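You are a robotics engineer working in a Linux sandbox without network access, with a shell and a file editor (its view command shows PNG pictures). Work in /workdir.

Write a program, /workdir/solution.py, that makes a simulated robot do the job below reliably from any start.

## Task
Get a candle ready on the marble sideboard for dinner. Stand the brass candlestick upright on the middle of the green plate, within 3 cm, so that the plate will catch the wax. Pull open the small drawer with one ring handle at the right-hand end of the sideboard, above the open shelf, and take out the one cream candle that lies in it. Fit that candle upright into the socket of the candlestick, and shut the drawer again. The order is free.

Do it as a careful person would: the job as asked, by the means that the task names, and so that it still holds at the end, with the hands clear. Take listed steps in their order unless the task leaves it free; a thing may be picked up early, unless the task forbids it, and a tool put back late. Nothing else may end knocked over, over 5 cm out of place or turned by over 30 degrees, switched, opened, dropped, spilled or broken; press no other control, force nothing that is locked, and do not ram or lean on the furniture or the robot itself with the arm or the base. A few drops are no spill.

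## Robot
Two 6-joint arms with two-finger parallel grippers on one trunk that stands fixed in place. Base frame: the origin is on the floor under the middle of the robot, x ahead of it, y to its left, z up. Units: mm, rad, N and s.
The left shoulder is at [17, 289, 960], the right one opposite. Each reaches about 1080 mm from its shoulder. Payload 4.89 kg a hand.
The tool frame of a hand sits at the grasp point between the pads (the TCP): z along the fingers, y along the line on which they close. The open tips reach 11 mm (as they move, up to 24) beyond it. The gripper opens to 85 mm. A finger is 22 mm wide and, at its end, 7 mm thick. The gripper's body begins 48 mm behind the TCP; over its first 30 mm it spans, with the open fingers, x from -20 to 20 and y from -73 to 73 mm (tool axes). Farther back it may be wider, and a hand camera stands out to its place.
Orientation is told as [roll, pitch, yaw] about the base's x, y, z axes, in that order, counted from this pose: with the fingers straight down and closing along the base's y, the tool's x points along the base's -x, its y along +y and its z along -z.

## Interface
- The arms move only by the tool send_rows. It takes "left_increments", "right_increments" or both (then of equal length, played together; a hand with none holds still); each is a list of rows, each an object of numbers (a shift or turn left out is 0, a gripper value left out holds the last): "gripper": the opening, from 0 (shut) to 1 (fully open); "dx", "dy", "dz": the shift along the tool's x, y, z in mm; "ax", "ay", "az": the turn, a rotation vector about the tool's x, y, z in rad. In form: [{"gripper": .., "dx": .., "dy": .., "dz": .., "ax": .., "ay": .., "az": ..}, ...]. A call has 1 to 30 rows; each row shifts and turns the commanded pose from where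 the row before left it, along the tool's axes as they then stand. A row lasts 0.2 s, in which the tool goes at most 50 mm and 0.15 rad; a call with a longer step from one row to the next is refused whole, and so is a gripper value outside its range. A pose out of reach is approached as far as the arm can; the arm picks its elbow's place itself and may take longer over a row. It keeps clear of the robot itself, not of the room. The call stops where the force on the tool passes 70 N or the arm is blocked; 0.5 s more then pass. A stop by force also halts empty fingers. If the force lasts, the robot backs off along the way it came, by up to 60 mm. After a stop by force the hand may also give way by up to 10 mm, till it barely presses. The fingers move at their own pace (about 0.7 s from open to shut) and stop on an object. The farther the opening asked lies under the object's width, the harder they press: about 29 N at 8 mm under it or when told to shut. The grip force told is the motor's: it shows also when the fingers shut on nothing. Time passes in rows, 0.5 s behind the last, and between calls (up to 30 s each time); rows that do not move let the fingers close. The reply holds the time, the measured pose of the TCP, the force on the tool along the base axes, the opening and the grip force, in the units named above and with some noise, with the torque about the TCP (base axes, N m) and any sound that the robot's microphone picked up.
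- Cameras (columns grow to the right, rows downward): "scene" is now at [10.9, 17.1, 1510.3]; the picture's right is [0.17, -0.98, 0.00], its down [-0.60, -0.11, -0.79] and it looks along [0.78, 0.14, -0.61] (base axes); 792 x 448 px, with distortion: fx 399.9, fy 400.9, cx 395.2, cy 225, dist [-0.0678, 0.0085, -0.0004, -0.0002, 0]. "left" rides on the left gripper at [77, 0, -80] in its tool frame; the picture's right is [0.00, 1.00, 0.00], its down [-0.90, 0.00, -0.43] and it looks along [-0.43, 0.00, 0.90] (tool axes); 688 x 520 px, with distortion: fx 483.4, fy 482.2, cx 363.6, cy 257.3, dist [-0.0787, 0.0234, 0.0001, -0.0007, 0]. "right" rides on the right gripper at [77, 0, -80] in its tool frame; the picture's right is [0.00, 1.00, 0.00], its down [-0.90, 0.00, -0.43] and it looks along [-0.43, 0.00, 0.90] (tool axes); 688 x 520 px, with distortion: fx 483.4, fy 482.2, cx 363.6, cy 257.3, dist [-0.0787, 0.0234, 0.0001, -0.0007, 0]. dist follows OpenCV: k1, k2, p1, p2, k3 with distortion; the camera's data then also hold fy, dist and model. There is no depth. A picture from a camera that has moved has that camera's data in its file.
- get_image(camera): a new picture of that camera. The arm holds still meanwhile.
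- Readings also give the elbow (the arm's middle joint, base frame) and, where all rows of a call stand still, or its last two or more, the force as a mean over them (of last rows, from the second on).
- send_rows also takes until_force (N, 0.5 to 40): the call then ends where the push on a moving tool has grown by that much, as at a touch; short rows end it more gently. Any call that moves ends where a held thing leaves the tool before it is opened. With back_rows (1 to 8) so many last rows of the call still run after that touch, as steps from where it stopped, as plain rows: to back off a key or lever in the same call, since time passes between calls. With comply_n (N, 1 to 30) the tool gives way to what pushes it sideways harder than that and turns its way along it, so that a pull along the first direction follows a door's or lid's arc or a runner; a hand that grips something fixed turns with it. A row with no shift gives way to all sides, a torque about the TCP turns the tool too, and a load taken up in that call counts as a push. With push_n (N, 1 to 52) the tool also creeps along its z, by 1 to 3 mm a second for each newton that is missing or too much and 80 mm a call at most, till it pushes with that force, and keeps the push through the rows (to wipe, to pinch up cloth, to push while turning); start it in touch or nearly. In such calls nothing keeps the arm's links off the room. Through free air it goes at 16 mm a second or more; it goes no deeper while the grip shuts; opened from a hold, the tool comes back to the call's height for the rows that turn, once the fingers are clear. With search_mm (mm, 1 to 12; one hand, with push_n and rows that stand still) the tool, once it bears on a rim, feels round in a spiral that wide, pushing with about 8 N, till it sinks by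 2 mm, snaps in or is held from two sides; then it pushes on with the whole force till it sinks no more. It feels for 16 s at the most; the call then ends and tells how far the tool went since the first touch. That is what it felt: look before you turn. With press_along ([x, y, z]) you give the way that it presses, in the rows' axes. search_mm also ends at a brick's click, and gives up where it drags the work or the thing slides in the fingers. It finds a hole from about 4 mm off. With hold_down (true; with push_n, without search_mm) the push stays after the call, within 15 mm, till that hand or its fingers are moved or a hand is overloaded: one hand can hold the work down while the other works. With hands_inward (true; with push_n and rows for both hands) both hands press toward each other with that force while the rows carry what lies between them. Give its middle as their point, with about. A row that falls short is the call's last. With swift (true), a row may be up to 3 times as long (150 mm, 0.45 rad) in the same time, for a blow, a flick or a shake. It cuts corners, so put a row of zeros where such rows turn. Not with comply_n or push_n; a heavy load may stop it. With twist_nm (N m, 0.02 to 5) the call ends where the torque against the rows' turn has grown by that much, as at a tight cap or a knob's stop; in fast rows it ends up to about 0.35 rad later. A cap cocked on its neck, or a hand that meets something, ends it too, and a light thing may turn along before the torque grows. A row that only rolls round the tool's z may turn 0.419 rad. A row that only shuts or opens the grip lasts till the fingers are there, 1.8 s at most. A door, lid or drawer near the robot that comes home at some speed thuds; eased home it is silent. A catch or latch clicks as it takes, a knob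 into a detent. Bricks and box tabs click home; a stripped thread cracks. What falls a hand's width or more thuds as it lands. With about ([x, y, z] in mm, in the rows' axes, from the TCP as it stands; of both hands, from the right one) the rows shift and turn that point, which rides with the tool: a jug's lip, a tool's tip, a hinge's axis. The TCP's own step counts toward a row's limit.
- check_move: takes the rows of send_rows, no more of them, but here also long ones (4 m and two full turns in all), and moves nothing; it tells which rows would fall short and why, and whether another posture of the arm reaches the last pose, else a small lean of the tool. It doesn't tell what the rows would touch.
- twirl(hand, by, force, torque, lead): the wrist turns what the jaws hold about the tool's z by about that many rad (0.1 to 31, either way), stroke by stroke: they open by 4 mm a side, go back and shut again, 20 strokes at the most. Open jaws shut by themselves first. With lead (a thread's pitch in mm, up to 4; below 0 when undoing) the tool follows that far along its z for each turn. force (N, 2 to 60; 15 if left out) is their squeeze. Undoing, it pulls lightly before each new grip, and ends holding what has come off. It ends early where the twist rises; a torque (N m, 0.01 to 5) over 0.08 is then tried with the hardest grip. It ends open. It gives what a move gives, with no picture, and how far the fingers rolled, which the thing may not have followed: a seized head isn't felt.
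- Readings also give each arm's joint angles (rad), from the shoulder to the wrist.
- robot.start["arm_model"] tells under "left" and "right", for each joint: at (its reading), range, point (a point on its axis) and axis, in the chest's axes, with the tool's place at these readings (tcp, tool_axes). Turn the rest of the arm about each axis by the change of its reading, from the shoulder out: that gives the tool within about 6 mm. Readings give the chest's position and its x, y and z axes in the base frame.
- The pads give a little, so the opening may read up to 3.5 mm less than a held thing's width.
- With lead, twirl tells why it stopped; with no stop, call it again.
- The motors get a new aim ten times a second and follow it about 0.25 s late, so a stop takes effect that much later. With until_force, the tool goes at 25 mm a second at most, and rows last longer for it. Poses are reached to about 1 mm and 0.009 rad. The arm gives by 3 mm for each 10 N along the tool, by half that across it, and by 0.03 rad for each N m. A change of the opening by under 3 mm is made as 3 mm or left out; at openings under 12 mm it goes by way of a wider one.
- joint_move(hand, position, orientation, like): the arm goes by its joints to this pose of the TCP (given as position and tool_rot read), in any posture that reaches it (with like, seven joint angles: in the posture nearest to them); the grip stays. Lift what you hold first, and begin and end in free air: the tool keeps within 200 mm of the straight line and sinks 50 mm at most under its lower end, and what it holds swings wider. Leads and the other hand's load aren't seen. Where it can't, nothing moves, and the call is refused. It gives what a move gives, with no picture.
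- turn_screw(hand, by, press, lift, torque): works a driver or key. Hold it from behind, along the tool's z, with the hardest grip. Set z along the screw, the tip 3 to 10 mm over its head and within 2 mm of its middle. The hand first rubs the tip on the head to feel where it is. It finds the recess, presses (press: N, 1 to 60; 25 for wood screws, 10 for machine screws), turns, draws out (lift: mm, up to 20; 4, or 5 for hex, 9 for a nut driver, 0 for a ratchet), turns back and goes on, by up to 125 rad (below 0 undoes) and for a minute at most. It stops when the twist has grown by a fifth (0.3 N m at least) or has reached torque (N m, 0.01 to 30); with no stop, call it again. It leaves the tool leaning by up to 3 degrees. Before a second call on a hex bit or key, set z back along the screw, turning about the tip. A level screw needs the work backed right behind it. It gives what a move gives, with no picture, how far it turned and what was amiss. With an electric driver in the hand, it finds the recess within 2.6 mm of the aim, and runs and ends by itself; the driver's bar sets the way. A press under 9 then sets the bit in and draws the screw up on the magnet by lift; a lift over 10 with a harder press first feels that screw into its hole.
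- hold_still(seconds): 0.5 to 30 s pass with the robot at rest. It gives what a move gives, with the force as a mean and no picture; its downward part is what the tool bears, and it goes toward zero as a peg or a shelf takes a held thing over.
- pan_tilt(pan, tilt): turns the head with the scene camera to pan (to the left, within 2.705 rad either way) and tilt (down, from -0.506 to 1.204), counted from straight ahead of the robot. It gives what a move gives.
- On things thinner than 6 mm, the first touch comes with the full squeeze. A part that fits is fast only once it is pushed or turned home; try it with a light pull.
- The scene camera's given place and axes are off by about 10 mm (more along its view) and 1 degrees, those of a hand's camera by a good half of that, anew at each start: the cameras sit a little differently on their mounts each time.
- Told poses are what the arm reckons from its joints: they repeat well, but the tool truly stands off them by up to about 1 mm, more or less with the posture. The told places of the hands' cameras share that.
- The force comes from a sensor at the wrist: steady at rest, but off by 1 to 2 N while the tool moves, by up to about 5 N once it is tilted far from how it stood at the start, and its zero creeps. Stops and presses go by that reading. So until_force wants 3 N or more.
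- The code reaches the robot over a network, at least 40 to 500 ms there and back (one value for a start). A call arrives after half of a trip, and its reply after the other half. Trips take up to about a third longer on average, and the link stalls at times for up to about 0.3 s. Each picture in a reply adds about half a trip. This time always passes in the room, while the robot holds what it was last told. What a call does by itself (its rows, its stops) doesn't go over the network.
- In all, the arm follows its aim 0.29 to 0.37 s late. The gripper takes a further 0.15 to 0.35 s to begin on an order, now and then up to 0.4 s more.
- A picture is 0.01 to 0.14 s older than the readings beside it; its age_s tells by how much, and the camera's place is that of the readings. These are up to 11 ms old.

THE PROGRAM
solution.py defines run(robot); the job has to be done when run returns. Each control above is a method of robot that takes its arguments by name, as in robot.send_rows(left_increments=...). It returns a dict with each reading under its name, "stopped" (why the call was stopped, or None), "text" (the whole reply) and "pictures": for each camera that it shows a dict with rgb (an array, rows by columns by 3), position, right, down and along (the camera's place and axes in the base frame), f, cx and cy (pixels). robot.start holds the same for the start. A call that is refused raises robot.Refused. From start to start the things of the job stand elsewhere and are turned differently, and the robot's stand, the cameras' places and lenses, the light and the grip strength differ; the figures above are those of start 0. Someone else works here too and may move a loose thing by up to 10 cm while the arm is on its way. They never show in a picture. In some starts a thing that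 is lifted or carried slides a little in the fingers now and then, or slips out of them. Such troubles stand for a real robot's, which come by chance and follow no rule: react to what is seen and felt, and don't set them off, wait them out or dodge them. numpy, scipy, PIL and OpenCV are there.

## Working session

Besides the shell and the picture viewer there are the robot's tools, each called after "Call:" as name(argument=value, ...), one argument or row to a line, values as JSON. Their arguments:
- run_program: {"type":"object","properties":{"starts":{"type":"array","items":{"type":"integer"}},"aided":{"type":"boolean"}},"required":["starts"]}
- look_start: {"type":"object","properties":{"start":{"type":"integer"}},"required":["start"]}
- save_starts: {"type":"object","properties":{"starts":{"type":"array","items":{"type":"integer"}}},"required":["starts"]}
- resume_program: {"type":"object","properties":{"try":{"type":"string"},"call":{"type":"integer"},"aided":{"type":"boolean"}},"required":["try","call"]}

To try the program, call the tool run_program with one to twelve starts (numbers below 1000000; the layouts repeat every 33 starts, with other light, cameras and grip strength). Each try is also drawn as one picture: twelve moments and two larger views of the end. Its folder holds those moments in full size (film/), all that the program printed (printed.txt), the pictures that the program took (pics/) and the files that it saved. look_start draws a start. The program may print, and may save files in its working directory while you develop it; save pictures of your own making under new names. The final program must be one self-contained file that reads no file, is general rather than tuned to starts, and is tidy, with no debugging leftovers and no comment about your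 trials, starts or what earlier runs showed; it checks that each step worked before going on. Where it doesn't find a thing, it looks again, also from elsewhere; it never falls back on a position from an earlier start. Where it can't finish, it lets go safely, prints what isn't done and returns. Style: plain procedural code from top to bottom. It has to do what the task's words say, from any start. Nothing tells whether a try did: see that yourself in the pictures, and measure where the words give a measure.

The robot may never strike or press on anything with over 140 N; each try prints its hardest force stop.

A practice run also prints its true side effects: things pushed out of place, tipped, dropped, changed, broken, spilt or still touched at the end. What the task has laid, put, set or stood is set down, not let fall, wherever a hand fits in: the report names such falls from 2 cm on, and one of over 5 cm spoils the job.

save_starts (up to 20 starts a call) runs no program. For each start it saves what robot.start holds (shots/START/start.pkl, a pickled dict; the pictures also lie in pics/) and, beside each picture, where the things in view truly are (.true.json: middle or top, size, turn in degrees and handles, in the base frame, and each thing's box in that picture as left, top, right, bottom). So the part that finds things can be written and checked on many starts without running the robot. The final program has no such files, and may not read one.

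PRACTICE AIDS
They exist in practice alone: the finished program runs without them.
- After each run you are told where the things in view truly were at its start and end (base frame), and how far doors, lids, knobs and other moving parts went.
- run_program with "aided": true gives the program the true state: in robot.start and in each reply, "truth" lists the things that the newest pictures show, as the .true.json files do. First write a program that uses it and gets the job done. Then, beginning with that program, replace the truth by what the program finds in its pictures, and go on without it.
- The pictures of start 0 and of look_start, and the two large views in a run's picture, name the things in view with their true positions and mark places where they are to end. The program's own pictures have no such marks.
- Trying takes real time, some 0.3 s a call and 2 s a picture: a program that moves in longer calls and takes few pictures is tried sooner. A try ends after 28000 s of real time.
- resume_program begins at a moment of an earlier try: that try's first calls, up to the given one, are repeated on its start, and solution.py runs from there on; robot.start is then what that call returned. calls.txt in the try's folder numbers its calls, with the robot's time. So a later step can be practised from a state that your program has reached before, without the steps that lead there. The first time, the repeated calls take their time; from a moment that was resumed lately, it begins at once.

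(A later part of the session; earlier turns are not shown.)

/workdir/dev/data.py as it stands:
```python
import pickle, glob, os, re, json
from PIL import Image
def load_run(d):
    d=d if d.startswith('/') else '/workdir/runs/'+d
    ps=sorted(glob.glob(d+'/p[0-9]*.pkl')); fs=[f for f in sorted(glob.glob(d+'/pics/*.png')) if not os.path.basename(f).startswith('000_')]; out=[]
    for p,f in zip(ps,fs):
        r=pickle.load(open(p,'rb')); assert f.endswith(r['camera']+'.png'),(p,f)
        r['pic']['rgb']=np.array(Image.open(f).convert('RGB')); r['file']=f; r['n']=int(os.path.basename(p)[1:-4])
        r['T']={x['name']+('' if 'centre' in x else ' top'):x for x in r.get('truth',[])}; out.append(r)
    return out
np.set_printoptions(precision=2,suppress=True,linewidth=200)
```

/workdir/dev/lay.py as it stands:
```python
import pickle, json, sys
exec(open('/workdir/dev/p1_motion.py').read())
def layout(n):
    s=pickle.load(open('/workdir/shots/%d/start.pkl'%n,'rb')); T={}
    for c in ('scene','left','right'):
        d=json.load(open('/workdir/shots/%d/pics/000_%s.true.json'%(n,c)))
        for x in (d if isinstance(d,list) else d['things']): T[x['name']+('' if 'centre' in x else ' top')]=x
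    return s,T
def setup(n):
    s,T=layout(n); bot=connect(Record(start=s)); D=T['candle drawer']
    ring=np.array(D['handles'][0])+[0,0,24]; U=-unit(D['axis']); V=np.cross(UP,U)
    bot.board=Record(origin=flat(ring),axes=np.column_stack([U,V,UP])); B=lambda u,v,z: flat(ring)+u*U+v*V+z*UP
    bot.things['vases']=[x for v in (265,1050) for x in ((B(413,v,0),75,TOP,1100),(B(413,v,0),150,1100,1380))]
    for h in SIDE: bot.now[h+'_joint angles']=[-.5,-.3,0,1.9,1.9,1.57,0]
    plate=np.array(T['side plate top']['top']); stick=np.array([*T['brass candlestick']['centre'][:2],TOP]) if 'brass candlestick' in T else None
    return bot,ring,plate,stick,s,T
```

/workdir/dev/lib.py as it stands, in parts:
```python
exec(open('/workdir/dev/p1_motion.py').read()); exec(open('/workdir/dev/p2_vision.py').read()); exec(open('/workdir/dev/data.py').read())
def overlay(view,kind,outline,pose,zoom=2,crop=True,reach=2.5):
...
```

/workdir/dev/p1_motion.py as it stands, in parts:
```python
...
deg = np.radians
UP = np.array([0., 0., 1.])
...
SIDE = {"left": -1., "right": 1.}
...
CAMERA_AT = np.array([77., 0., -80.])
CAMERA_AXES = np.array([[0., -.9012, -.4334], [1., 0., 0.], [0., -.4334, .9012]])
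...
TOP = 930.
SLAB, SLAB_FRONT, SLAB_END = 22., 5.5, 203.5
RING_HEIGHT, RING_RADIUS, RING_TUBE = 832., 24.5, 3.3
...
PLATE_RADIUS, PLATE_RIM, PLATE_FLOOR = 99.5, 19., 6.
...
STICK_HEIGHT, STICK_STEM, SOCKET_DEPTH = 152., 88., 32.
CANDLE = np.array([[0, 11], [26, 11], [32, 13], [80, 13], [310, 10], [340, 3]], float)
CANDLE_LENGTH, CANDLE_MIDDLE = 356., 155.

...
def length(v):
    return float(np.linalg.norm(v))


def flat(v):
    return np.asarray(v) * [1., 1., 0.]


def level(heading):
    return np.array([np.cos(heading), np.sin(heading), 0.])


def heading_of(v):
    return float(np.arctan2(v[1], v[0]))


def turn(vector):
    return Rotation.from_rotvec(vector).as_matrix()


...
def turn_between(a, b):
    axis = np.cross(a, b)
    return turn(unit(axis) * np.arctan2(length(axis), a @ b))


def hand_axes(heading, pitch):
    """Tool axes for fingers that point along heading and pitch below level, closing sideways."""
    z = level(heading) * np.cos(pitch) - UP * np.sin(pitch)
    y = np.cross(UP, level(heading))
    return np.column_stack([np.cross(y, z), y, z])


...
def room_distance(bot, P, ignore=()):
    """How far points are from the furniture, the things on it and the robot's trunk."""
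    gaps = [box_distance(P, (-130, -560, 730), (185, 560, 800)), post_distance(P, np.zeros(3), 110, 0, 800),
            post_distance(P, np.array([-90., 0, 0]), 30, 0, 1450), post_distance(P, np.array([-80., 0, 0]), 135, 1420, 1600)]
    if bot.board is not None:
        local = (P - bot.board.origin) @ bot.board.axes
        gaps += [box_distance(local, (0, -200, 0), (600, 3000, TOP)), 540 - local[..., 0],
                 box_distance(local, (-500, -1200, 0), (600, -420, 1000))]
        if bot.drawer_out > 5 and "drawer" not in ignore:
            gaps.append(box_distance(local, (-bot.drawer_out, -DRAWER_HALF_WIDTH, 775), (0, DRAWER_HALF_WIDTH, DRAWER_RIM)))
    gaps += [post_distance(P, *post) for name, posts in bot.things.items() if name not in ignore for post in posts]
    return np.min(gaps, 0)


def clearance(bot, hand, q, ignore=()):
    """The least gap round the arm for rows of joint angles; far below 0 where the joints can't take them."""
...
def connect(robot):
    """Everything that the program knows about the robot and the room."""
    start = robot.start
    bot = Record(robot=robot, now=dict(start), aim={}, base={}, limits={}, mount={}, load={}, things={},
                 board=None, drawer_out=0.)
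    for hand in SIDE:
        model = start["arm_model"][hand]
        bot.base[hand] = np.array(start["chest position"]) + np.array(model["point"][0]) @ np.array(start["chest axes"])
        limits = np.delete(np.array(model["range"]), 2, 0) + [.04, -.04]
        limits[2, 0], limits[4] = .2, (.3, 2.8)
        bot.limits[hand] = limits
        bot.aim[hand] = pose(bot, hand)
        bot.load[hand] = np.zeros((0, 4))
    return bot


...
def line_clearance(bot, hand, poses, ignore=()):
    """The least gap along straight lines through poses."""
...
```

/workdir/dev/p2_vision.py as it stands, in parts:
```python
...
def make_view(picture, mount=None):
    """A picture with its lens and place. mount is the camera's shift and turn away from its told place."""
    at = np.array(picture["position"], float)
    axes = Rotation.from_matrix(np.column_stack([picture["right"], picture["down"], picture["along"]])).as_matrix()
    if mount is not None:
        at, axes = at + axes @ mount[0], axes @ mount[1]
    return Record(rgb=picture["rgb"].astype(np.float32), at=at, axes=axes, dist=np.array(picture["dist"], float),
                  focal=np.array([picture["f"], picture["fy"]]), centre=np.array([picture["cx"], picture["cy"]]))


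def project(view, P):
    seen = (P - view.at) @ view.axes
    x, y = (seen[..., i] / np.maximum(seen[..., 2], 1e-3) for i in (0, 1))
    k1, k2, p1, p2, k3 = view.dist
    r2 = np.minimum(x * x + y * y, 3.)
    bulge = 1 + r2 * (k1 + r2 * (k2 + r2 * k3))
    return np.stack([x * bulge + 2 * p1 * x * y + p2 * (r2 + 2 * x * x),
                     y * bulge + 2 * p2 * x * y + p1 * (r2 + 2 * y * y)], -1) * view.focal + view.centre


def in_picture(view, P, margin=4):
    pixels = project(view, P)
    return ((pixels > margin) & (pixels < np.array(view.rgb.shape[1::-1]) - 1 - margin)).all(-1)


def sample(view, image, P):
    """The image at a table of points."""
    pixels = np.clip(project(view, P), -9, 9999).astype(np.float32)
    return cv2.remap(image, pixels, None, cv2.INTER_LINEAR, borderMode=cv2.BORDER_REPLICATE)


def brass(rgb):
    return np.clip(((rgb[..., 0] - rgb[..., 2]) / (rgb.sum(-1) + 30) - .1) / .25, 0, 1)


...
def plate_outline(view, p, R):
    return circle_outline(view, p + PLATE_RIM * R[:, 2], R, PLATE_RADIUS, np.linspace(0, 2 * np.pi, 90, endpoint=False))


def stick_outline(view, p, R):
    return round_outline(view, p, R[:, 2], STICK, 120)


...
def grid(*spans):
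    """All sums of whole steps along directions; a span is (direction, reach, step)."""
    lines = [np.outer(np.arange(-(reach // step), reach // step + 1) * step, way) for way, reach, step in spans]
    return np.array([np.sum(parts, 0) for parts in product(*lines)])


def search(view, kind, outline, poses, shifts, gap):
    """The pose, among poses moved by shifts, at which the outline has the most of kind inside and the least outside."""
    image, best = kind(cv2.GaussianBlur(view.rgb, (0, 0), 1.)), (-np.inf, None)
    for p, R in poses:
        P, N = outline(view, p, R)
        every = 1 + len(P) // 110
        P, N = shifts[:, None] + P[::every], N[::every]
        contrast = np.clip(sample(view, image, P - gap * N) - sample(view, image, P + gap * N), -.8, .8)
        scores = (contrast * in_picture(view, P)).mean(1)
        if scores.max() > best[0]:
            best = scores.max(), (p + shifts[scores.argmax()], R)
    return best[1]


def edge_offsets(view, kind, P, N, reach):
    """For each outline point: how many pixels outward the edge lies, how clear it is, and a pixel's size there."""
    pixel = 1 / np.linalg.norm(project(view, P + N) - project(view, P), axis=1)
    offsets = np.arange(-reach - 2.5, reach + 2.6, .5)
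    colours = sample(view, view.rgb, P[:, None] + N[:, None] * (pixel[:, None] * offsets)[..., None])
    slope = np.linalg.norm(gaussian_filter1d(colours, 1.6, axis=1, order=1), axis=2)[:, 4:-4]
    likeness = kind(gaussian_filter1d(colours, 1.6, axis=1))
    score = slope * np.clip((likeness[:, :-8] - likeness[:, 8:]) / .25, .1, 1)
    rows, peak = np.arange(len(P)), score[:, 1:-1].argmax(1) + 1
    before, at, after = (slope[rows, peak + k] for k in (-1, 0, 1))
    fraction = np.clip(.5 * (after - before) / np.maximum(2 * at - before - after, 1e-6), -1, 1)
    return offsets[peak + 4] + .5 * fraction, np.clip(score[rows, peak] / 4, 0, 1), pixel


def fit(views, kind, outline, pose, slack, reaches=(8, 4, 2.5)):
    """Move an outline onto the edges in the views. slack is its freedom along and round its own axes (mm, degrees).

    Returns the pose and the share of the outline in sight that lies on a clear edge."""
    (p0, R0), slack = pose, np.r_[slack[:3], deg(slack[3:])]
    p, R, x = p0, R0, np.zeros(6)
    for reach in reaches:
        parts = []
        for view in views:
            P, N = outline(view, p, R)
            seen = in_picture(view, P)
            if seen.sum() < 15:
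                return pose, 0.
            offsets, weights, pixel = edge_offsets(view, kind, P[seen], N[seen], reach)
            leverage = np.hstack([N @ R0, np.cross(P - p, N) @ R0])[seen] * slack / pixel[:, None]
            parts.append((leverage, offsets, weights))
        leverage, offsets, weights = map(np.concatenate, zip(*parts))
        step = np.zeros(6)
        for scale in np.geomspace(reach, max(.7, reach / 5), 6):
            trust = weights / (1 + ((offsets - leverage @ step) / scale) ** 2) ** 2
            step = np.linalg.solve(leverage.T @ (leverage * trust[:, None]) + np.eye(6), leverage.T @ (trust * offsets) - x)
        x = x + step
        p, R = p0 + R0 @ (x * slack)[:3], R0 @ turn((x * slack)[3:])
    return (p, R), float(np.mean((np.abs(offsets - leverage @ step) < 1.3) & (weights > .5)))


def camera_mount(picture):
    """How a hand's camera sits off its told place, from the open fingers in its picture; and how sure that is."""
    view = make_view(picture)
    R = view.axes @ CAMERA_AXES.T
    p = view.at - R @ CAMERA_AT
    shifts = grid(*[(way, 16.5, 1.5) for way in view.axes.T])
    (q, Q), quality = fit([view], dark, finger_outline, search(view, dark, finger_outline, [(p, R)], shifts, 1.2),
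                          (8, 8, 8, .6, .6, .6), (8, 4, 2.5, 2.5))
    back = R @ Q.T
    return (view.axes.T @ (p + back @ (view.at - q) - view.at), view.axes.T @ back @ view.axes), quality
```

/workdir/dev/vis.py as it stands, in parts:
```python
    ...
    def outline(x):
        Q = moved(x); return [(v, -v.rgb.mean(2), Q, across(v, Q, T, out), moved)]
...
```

View /workdir/dev/s.png

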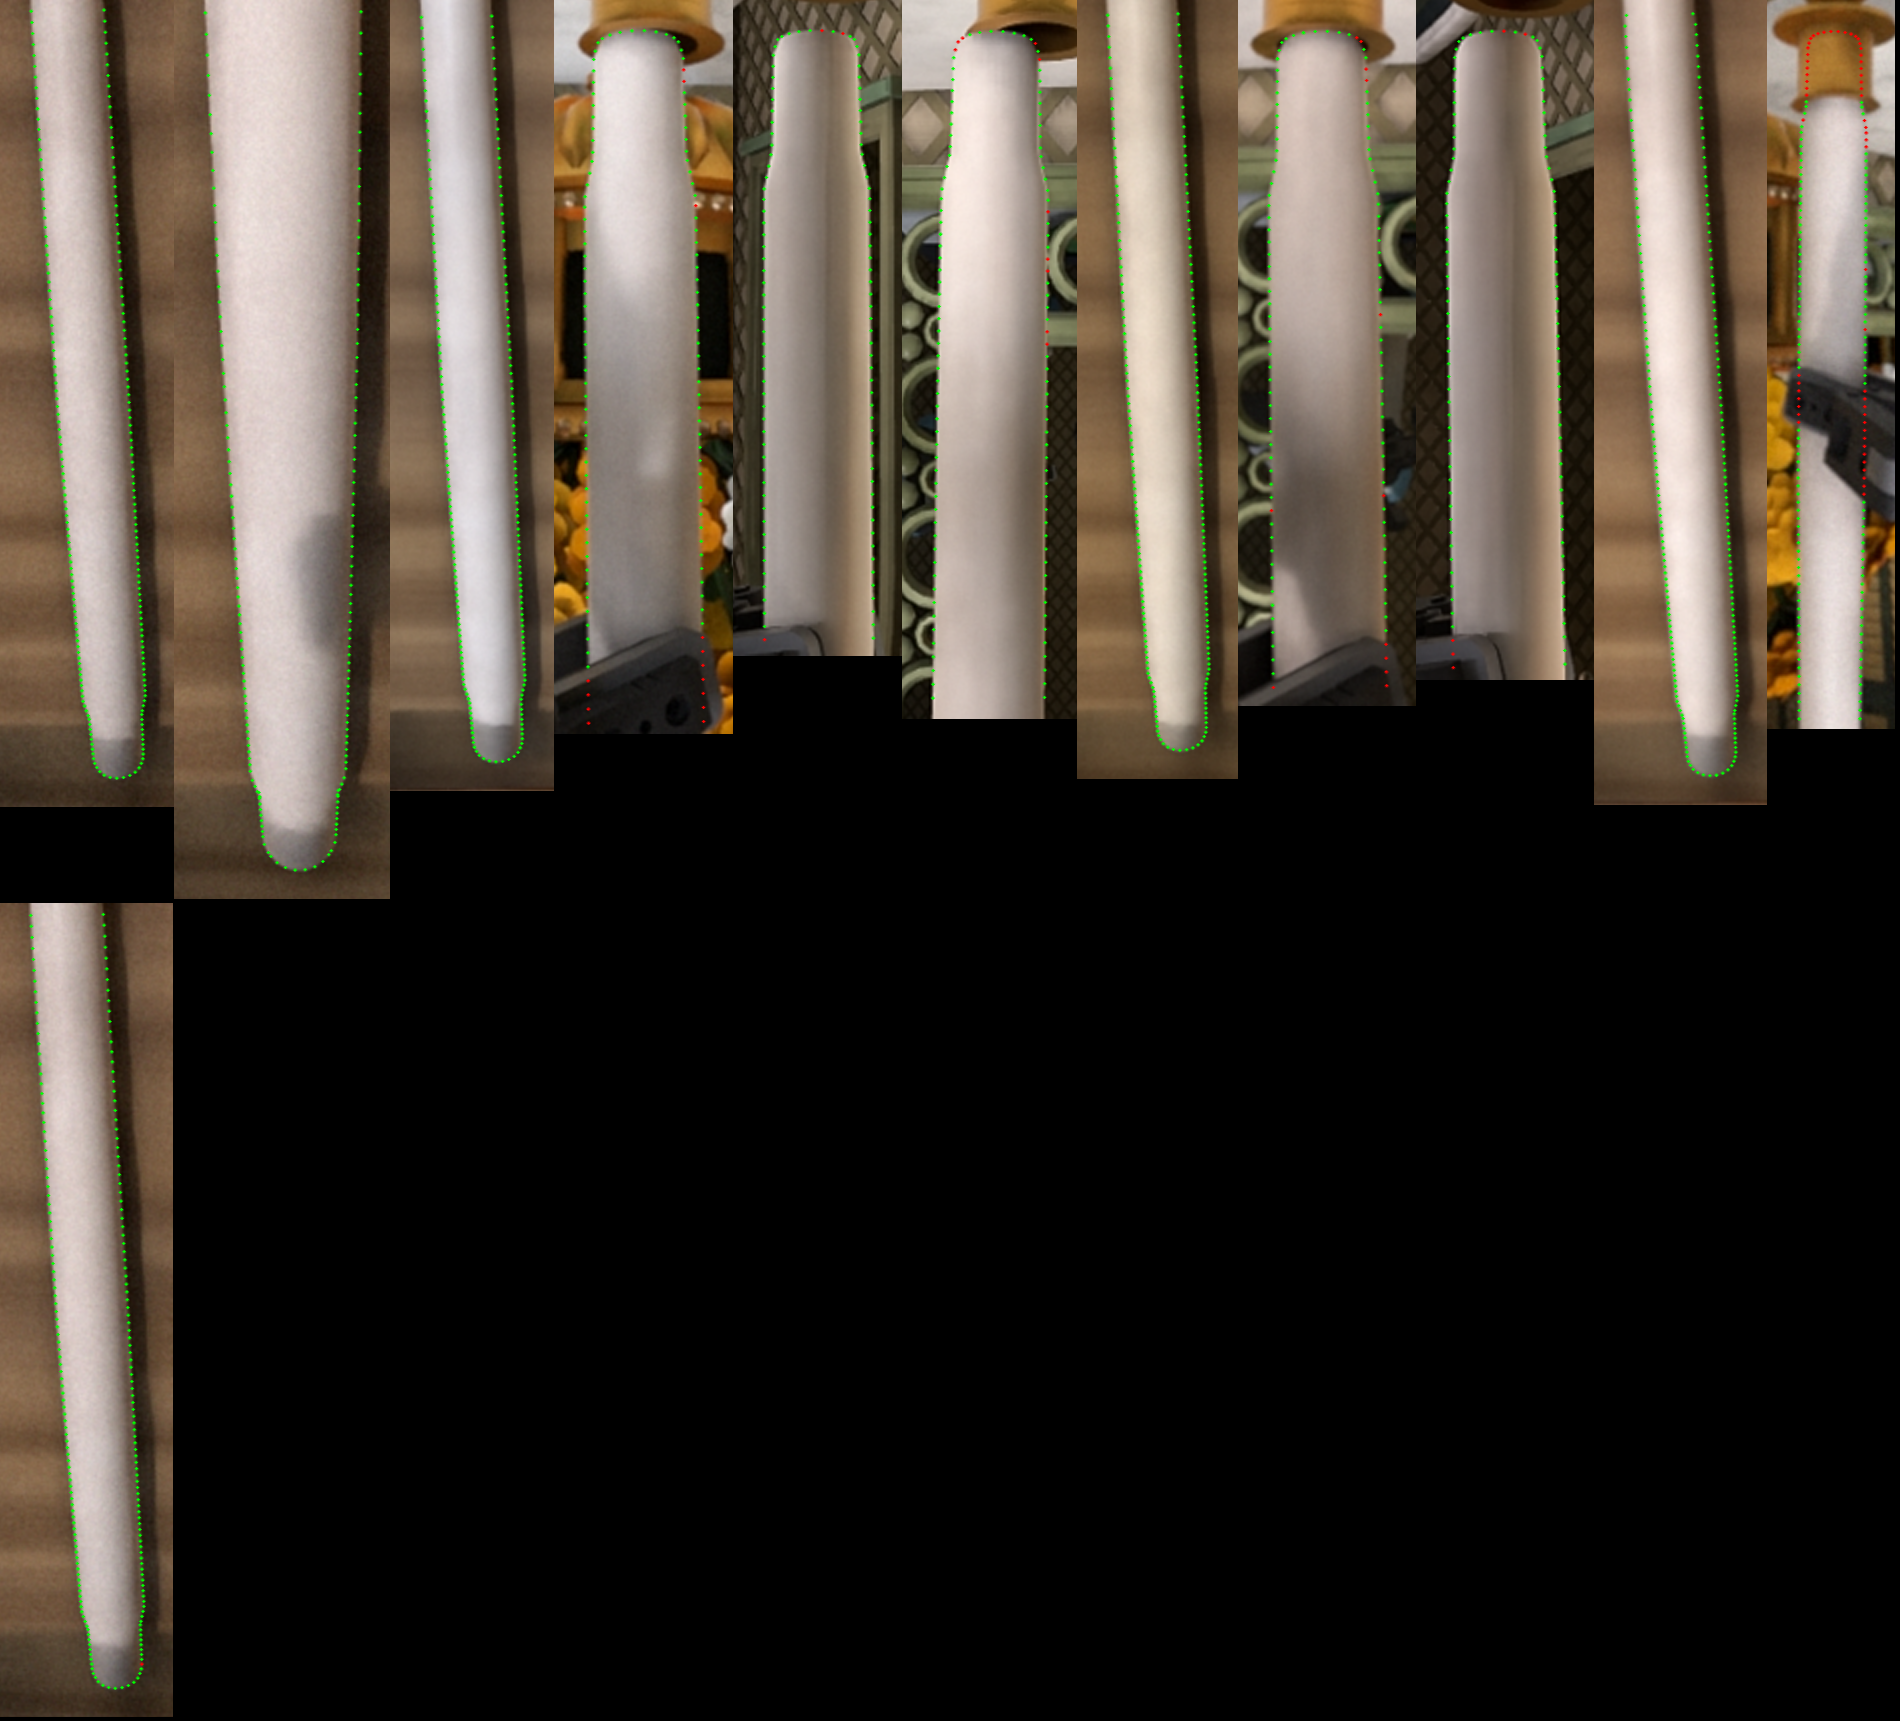

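```bash
cd /workdir/dev; python3 - <<'EOF'
s=open('p1_motion.py').read()
a=s.index('CANDLE = np.array'); b=s.index('CANDLE_LENGTH,')
s=s[:a]+'''CANDLE = np.array([[0, 10.5], [3, 11.4], [30, 11.7], [40, 13.7], [112, 13.3], [182, 12.8], [252, 11.8], [314, 10.8], [342, 4.7]])
'''+s[b:]
s=s.replace('CANDLE_LENGTH, CANDLE_MIDDLE = 356., 155.','''CANDLE_LENGTH, CANDLE_MIDDLE, CANDLE_RADIUS = 358., 157., 13.
URNS = [(413., 265.), (413., 1050.)]''')
s=s.replace('''def hand_axes(heading, pitch):''','''def axes_at(heading):
    return np.column_stack([level(heading), np.cross(UP, level(heading)), UP])


def axes_along(z):
    return turn_between(UP, z)


def compose(a, b):
    """The pose b, given in the frame of the pose a."""
    return a[0] + a[1] @ b[0], a[1] @ b[1]


def inverse(a):
    return -a[1].T @ a[0], a[1].T


def hand_axes(heading, pitch):''')
s=s.replace("(600, 3000, TOP)), 540","(600, 3000, TOP + bot.clutter)), 540")
s=s.replace("board=None, drawer_out=0.)","board=None, clutter=STICK_HEIGHT, drawer_out=0., plate=None, stick=None, lit=False)")
open('p1_motion.py','w').write(s)
s=open('p2_vision.py').read()
a=s.index('def search('); b=s.index('def edge_offsets')
s=s[:a]+'''def search(views, kind, outline, poses, shifts, gap):
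    """The pose, among poses moved by shifts, at which the outline has the most of kind inside and the least outside."""
    images, best = [kind(cv2.GaussianBlur(view.rgb, (0, 0), 1.)) for view in views], (-np.inf, None)
    for p, R in poses:
        scores = np.zeros(len(shifts))
        for view, image in zip(views, images):
            P, N = outline(view, p, R)
            every = 1 + len(P) // 110
            P, N = shifts[:, None] + P[::every], N[::every]
            contrast = np.clip(sample(view, image, P - gap * N) - sample(view, image, P + gap * N), -.8, .8)
            scores += (contrast * in_picture(view, P)).sum(1) / max(len(N), 1)
        if scores.max() > best[0]:
            best = scores.max(), (p + shifts[scores.argmax()], R)
    return best[1]


'''+s[b:]
s=s.replace('''    pixel = 1 / np.linalg.norm(project(view, P + N) - project(view, P), axis=1)
''','''    pixel = np.maximum(1 / np.linalg.norm(project(view, P + N) - project(view, P), axis=1), finest)
''').replace('def edge_offsets(view, kind, P, N, reach):','def edge_offsets(view, kind, P, N, reach, finest=.4):')
s=s.replace("reaches=(8, 4, 2.5)):","reaches=(8, 4, 2.5), finest=.4):").replace("N[seen], reach)","N[seen], reach, finest)")
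a=s.index('def camera_mount(')
s=s[:a]+'''def corrected(view, seen, true):
    """The view with its camera moved so that a thing that it shows at the pose seen comes to lie at the pose true."""
    at, axes = compose(compose(true, inverse(seen)), (view.at, view.axes))
    return Record(**{**vars(view), "at": at, "axes": axes})


def camera_mount(picture):
    """How a hand's camera sits off its told place, from the open fingers in its picture; and how sure that is."""
    view = make_view(picture)
    tool = compose((view.at, view.axes), inverse((CAMERA_AT, CAMERA_AXES)))
    rough = search([view], dark, finger_outline, [tool], grid(*[(way, 18, 1.5) for way in view.axes.T]), 1.2)
    seen, quality = fit([view], dark, finger_outline, rough, (8, 8, 8, .6, .6, .6), (8, 4, 2.5, 2.5), finest=0)
    better = corrected(view, seen, tool)
    return compose(inverse((view.at, view.axes)), (better.at, better.axes)), quality
'''
s=s.replace('''        at, axes = at + axes @ mount[0], axes @ mount[1]''','''        at, axes = compose((at, axes), mount)''')
open('p2_vision.py','w').write(s)
EOF
cat > p3_find.py <<'EOF'


# ---------------------------------------------------------------- finding the things

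def on_board(bot, inward, leftward, height=TOP):
    """A place given from the ring of the shut drawer: into the sideboard, along it to the left, and above the floor."""
    return bot.board[0] + bot.board[1] @ [inward, leftward, height]


def note_board(bot, p, R):
    bot.board = flat(p), axes_at(heading_of(R[:, 0]))
    bot.things["urns"] = [(on_board(bot, *urn), *size) for urn in URNS for size in ((75, TOP, 1100), (150, 1100, 1380))]


def note_stick(bot, foot):
    bot.stick = foot
    bot.things["stick"] = [(foot, 55, TOP, foot[2] + 25), (foot, 28, TOP, foot[2] + STICK_HEIGHT)]
    if bot.lit:
        bot.things["stick"].append((foot, 22, TOP, foot[2] + STICK_HEIGHT - SOCKET_DEPTH + CANDLE_LENGTH))


def see_sideboard(bot, view):
    """Find the right front corner of the marble anywhere in the view."""
    ahead = heading_of(view.axes[:, 2])
    poses = [(flat(view.at) + 750 * level(ahead), axes_at(ahead + deg(a))) for a in range(-60, 61, 4)]
    rough = search([view], pale, slab_outline, poses, grid((level(ahead), 450, 25), (level(ahead + np.pi / 2), 800, 25)), 25)
    seen, quality = fit([view], pale, slab_outline, rough, (30, 30, 0, 1, 1, 4), (16, 8, 4, 2.5))
    if quality > .5:
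        note_board(bot, *seen)
    return quality > .5


def refine_sideboard(bot, view):
    """Correct the sideboard's place by a hand's view that shows its corner."""
    if in_picture(view, np.array([on_board(bot, 0, -SLAB_END), on_board(bot, 0, 150)]), 20).all():
        p, R = bot.board
        poses = [(p, R @ axes_at(deg(a))) for a in range(-4, 5, 2)]
        rough = search([view], pale, slab_outline, poses, grid((R[:, 0], 56, 8), (R[:, 1], 56, 8)), 8)
        seen, quality = fit([view], pale, slab_outline, rough, (15, 15, 0, 0, 0, 3), (12, 6, 3, 2.5))
        if quality > .55:
            note_board(bot, *seen)


def places_on_top(bot, view):
    """Places 70 mm apart on the marble that the view shows, and finer steps round them."""
    places = [on_board(bot, u, v) for u, v in product(range(20, 450, 70), range(-170, 1000, 70))
              if min(length(np.subtract(urn, (u, v))) for urn in URNS) > 100]
    poses = [(p, np.eye(3)) for p in places if length(flat(p - view.at)) > 70
             and in_picture(view, p + np.outer((0, 70), UP), -60).any()]
    return poses, grid(*[(way, 35, 5) for way in bot.board[1].T[:2]])


def see_plate(bot, view):
    poses, shifts = places_on_top(bot, view)
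    if not poses:
        return False
    rough = search([view], green, plate_outline, poses, shifts, 8)
    (p, _), quality = fit([view], green, plate_outline, rough, (10, 10, 2, 0, 0, 0))
    found = quality * in_picture(view, plate_outline(view, p, np.eye(3))[0]).mean() > .45
    if found:
        bot.plate = flat(p) + (TOP + PLATE_FLOOR) * UP
        bot.things["plate"] = [(bot.plate, PLATE_RADIUS, TOP, TOP + PLATE_RIM)]
    return found


def see_stick(bot, view):
    """Find the candlestick standing on the marble or the plate. Returns its pose as this view shows it, or None."""
    poses, shifts = places_on_top(bot, view)
    if not poses:
        return None
    p, R = search([view], brass, stick_outline, poses, shifts, 4)
    floor = TOP + PLATE_FLOOR * (bot.plate is not None and length(flat(p - bot.plate)) < 50)
    rough = search([view], brass, stick_outline, [(flat(p) + floor * UP, R)], grid((R[0], 16, 2), (R[1], 16, 2), (UP, 4, 2)), 2)
    seen, quality = fit([view], brass, stick_outline, rough, (5, 5, 3, .3, .3, 0))
    if quality < .55 or in_picture(view, stick_outline(view, *seen)[0]).mean() < .4:
        return None
    note_stick(bot, flat(seen[0]) + floor * UP)
    return seen


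def see_ring(bot, view):
    """The middle of the drawer's ring, if it hangs near the place where the drawer is shut."""
    U, V, _ = bot.board[1].T
    rough = search([view], bright, ring_outline, [(on_board(bot, 0, 0, RING_HEIGHT), bot.board[1])],
                   grid((U, 36, 3), (V, 36, 2), (UP, 6, 3)), 2.5)
    (p, _), quality = fit([view], bright, ring_outline, rough, (6, 6, 2, 0, 0, 0), (5, 3, 2.5))
    return p if quality > .6 else None
EOF
python3 - <<'EOF'
s=open('/workdir/dev/p1_motion.py').read()
s=s.replace("(P - bot.board.origin) @ bot.board.axes","(P - bot.board[0]) @ bot.board[1]")
open('/workdir/dev/p1_motion.py','w').write(s)
s=open('/workdir/dev/lay.py').read()
s=s.replace("exec(open('/workdir/dev/p1_motion.py').read())","exec(open('/workdir/dev/lib.py').read())").replace("Record(origin=flat(ring),axes=np.column_stack([U,V,UP]))","flat(ring),np.column_stack([U,V,UP])").replace("'vases'","'urns'")
open('/workdir/dev/lay.py','w').write(s)
s=open('/workdir/dev/lib.py').read()
s=s.replace("exec(open('/workdir/dev/data.py').read())","exec(open('/workdir/dev/p3_find.py').read()); exec(open('/workdir/dev/data.py').read())")
s+='''
_fit=fit; Q=[]
def fit(*a,**k):
    r=_fit(*a,**k); Q.append(round(r[1],2)); return r
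'''
open('/workdir/dev/lib.py','w').write(s)
EOF
cat > t8.py <<'EOF'
exec(open('lay.py').read()); import time
from multiprocessing import Pool
def one(n):
    bot0,ring,plate,stick,s,T=setup(n); bot=connect(Record(start=s)); v=make_view(s['pictures']['scene']); Q.clear(); t=time.time()
    ok=see_sideboard(bot,v); out=[n,ok]
    if ok:
        out+=[(bot.board[0]-flat(ring))[:2].round(),round(np.degrees(heading_of(bot.board[1][:,0])-heading_of(bot0.board[1][:,0])),1)]
        out+=[(bot.plate-plate)[:2].round() if see_plate(bot,v) else None]
        out+=[((bot.stick-stick)[:2].round() if stick is not None else '?') if see_stick(bot,v) else None]
    return ' '.join(map(str,out+[Q,round(time.time()-t,1)]))
with Pool(4) as P: print('\n'.join(P.map(one,[int(a) for a in sys.argv[1:]] or range(33))))
EOF
nproc; OMP_NUM_THREADS=1 python3 t8.py
```

```text
2
0 True [-28.  15.] -0.0 [-17.   3.] None [0.89, 0.87, 0.53] 18.2
1 True [-2. -2.] 0.4 [-9.  2.] [-8.  0.] [0.99, 0.79, 0.96] 19.2
2 True [-37.  21.] -0.3 [-40.   3.] None [0.89, 0.67, 0.42] 20.1
3 True [-24. 222.] -0.0 [-22.  19.] None [0.71, 0.74, 0.32] 14.2
4 True [19. -8.] -1.0 [23. -3.] None [0.95, 0.92, 0.4] 18.2
5 True [-14.  68.] 0.4 [-21.  -0.] None [0.73, 0.6, 0.43] 17.0
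6 True [-0. 17.] -1.0 [12. 10.] [27. 15.] [0.9, 0.98, 0.95] 19.9
7 True [29. -5.] 1.2 [29.  4.] [28. 18.] [0.83, 0.87, 0.76] 16.3
8 True [-21.  17.] -0.6 [-12.  10.] [ 2. 13.] [0.99, 0.8, 0.6] 16.8
9 True [-2.  4.] 1.1 [19. -5.] [26.  7.] [0.83, 0.79, 0.93] 16.9
10 True [-23.  17.] -0.1 [-19.  11.] [-11.   8.] [0.99, 0.94, 0.61] 17.2
11 True [ 34. -41.] -0.9 [ 44. -19.] [ 38. -12.] [0.91, 0.77, 0.85] 19.7
12 True [ 16. -19.] -2.0 [41. -7.] None [0.97, 0.47, 0.38] 19.9
13 True [ 6. -5.] 0.6 [-0. -4.] [ 3. -4.] [1.0, 0.84, 0.84] 20.2
14 True [-20.  21.] 0.7 [-26.  21.] [-20.  13.] [0.95, 0.58, 0.93] 24.3
15 True [-34.   1.] 1.0 [-28.   6.] [-25.   7.] [1.0, 0.81, 0.94] 18.7
16 True [33. 24.] -0.3 [25. 29.] [24. 50.] [0.99, 0.59, 0.84] 19.8
17 True [ 11. 216.] -0.1 [ 9. 15.] None [0.74, 0.86, 0.43] 24.9
18 True [-28.  34.] 0.1 [-9. 13.] [-0. 16.] [0.93, 0.86, 0.95] 20.2
19 True [-11.  10.] -0.0 [-0.  1.] [8. 2.] [0.99, 0.94, 0.66] 18.1
20 True [ -3. -28.] -0.4 [ -2. -14.] [ -2. -15.] [1.0, 0.91, 0.84] 21.8
21 True [-10.  21.] 2.1 [-16.  13.] [-10.  11.] [0.86, 0.78, 0.97] 16.6
22 True [-17.  30.] -0.3 [-14.  16.] [-15.   4.] [0.92, 0.62, 0.92] 23.6
23 True [ 15. -16.] -0.7 [  9. -13.] [12. -8.] [0.83, 0.94, 0.84] 24.5
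24 True [ -4. -33.] -1.0 [ -3. -30.] None [0.99, 0.91, 0.47] 18.9
25 True [14. -1.] -0.3 [22.  3.] [36. 27.] [1.0, 0.88, 0.79] 21.0
26 True [ 17. -10.] -0.3 [22. -2.] [31.  3.] [0.9, 0.9, 0.84] 12.2
27 True [-8.  3.] -0.5 [4. 8.] [ 8. 21.] [0.99, 0.89, 0.92] 19.2
28 True [ 1. -3.] -0.8 [ 9. -2.] [20.  5.] [1.0, 0.92, 0.73] 19.6
29 True [  7. 148.] 0.4 [ 4. 17.] None [0.78, 0.89, 0.34] 13.4
30 True [  1. 472.] -1.7 None None [0.7, 0.27, 0.42] 19.1
31 True [-18. -18.] 0.2 [-14. -18.] [-10. -18.] [0.82, 0.83, 0.96] 19.6
32 True [ 10. -20.] -0.0 [ 9. -9.] [  6. -14.] [1.0, 0.96, 0.78] 13.0
```

```bash
cd /workdir/dev; python3 - <<'EOF'
s=open('p2_vision.py').read()
a=s.index('def project('); b=s.index('def brass(')
s=s[:a]+'''def project(view, P):
    """The pixels at which points appear."""
    across, down, depth = (view.axes.T @ (P - view.at).reshape(-1, 3).T).astype(np.float32)
    x, y = across / np.maximum(depth, .1), down / np.maximum(depth, .1)
    k1, k2, p1, p2, k3 = view.dist
    r2 = np.minimum(x * x + y * y, 3.)
    bulge = 1 + r2 * (k1 + r2 * (k2 + r2 * k3)) + 2 * (p1 * y + p2 * x)
    pixels = [(x * bulge + p2 * r2) * view.focal[0] + view.centre[0], (y * bulge + p1 * r2) * view.focal[1] + view.centre[1]]
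    return np.clip(np.stack(pixels, -1), -9999, 9999).reshape(P.shape[:-1] + (2,))


def in_picture(view, P, margin=4):
    pixels = project(view, P)
    return ((pixels > margin) & (pixels < np.array(view.rgb.shape[1::-1]) - 1 - margin)).all(-1)


def sample(view, image, P, border=cv2.BORDER_REPLICATE):
    """The image at a table of points."""
    return cv2.remap(image, project(view, P), None, cv2.INTER_LINEAR, borderMode=border, borderValue=np.nan)


'''+s[b:]
s=s.replace('''dist=np.array(picture["dist"], float),
                  focal=np.array([picture["f"], picture["fy"]]), centre=np.array([picture["cx"], picture["cy"]]))''','''dist=[float(k) for k in picture["dist"]],
                  focal=(float(picture["f"]), float(picture["fy"])), centre=(float(picture["cx"]), float(picture["cy"])))''')
s=s.replace('''            P, N = shifts[:, None] + P[::every], N[::every]
            contrast = np.clip(sample(view, image, P - gap * N) - sample(view, image, P + gap * N), -.8, .8)
            scores += (contrast * in_picture(view, P)).sum(1) / max(len(N), 1)
''','''            inside, outside = (sample(view, image, shifts[:, None] + (P + side * gap * N)[::every], cv2.BORDER_CONSTANT)
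                               for side in (-1, 1))
            scores += np.nan_to_num(np.clip(inside - outside, -.8, .8)).mean(1)
''').replace("every = 1 + len(P) // 110","every = 1 + len(P) // 90")
open('p2_vision.py','w').write(s)
s=open('p3_find.py').read()
s=s.replace('''    if quality > .5:
        note_board(bot, *seen)
    return quality > .5''','''    if quality > .8:
        note_board(bot, *seen)
    return quality > .8''')
open('p3_find.py','w').write(s)
EOF
OMP_NUM_THREADS=1 python3 t8.py 1 2 | cut -c1-200
cat > t9.py <<'EOF'
exec(open('lay.py').read())
PARK=np.array([-.5,-.6,2.05,1.45,1.57,0])
for n in range(33):
    bot,ring,plate,stick,s,T=setup(n); bot.clutter=0; U,V,_=bot.board[1].T; bot.things['plate']=[(plate,100,TOP,TOP+20)]; note_stick(bot,plate); bot.drawer_out=385
    for h in SIDE: bot.now[h+'_joint angles']=np.insert(PARK,2,0)
    out=[n,round(float(clearance(bot,'left',PARK)[0]))]
    for h in SIDE:
        c=on_board(bot,-88,-39,820); g=[]
        for roll in (1,-1):
            R=hand_axes(heading_of(U),deg(75))@np.diag([roll,roll,1.]); 
            g.append(line_clearance(bot,h,[(c+110*UP,R),(c,R),(c-110*U+90*UP,turn(V*deg(16))@R),(c-110*U+220*UP,turn(V*deg(16))@R)],('drawer',))>0)
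        t=[]
        for dh in range(-70,71,10):
            p=plate+(STICK_HEIGHT+CANDLE_MIDDLE)*UP; Rs=[hand_axes(heading_of(plate-bot.base[h])+deg(dh),deg(pi))@np.diag([-1.,-1,1]) for pi in (15,9,21)]
            if line_clearance(bot,h,[(p+70*UP,Rs[0]),(p,Rs[1]),(p,Rs[2]),(p-35*UP,Rs[0]),(p-35*UP-100*Rs[0][:,2],Rs[0])],('stick',))>15: t.append(dh)
        out+=[h,g,t]
    print(*out)
EOF
python3 t9.py
```

```text
1 True [-2. -2.] 0.4 [-9.  2.] [-8.  0.] [0.99, 0.79, 0.96] 3.1
2 True [-37.  21.] -0.3 [-40.   3.] None [0.89, 0.67, 0.42] 3.0
0 56 left [True, True] [-40, -30, -20, 40, 50, 60] right [True, False] [-40, 30, 40, 50]
1 56 left [True, True] [-40, -30, 40, 50, 60] right [True, False] [-40, 30, 40, 50]
2 56 left [True, True] [] right [True, False] [-50, -40, 30, 40, 50]
3 56 left [False, False] [-50, -40, -30, 40] right [True, False] [-60, -50, -40, 20, 30, 40]
4 56 left [True, True] [] right [True, False] [-50, -40, 30, 40, 50]
5 56 left [False, False] [] right [True, False] [-60, -50, -40, 30, 40]
6 56 left [True, True] [-40, -30, -20, 40, 50, 60] right [True, True] [-60, -50, -40, 20, 30, 40]
7 56 left [True, True] [-50, -40, -30, 40] right [True, False] [-60, -50, -40, 20, 30, 40]
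8 56 left [True, True] [-50, -40, -30, 40, 50] right [True, False] [-60, -50, -40, 20, 30, 40]
9 56 left [True, True] [-30] right [True, True] [-50, -40, 30, 40, 50]
10 56 left [True, True] [-50, -40, -30, 40] right [True, False] [-40, 30, 40, 50]
11 56 left [True, True] [-40, -30, 40, 50] right [True, True] [-40, 30, 40]
12 56 left [False, False] [-40, -30] right [True, False] [-40, 30, 40]
13 56 left [True, True] [] right [True, True] [30]
14 56 left [True, True] [-30] right [True, False] [-40, 30, 40, 50]
15 56 left [True, True] [-40, -30, -20, 40, 50, 60] right [False, False] []
16 56 left [True, True] [-70, -20, -10, 40, 50] right [True, False] []
17 56 left [True, True] [-40, -30] right [True, False] [-40, 30, 40, 50]
18 56 left [True, True] [-40, -30, -20, 40, 50, 60] right [True, True] []
19 56 left [True, True] [-40, -30] right [True, False] [-50, -40, 30, 40, 50]
20 56 left [True, True] [-50, -40, -30, 40, 50] right [True, True] [-60, -50, -40, 20, 30, 40]
21 56 left [True, True] [-30, -20, 40, 50, 60] right [True, False] []
22 56 left [True, True] [-50, -40, -30, 40] right [True, False] [-60, -50, -40, 30, 40, 50]
23 56 left [True, True] [-70, -20, -10, 40, 50] right [True, False] []
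24 56 left [True, True] [-50, -40, -30, 40, 50, 60] right [True, False] [-60, -50, -40, 20, 30, 40]
25 56 left [True, True] [] right [True, True] [-50, -40, 30, 40, 50]
26 56 left [True, True] [] right [True, False] [-60, -50, -40, 20, 30, 40]
27 56 left [True, True] [-20, 40, 50] right [True, False] []
28 56 left [True, True] [] right [True, True] [30]
29 56 left [True, True] [] right [True, False] [-50, -40, 30, 40, 50]
30 56 left [True, True] [] right [True, True] [-40, 30, 40, 50]
31 56 left [True, False] [-70, -30, -20, 40, 50, 60] right [True, False] []
32 56 left [True, True] [-50, -40, -30, 40] right [True, False] [-60, -50, -40, 30, 40, 50]
```

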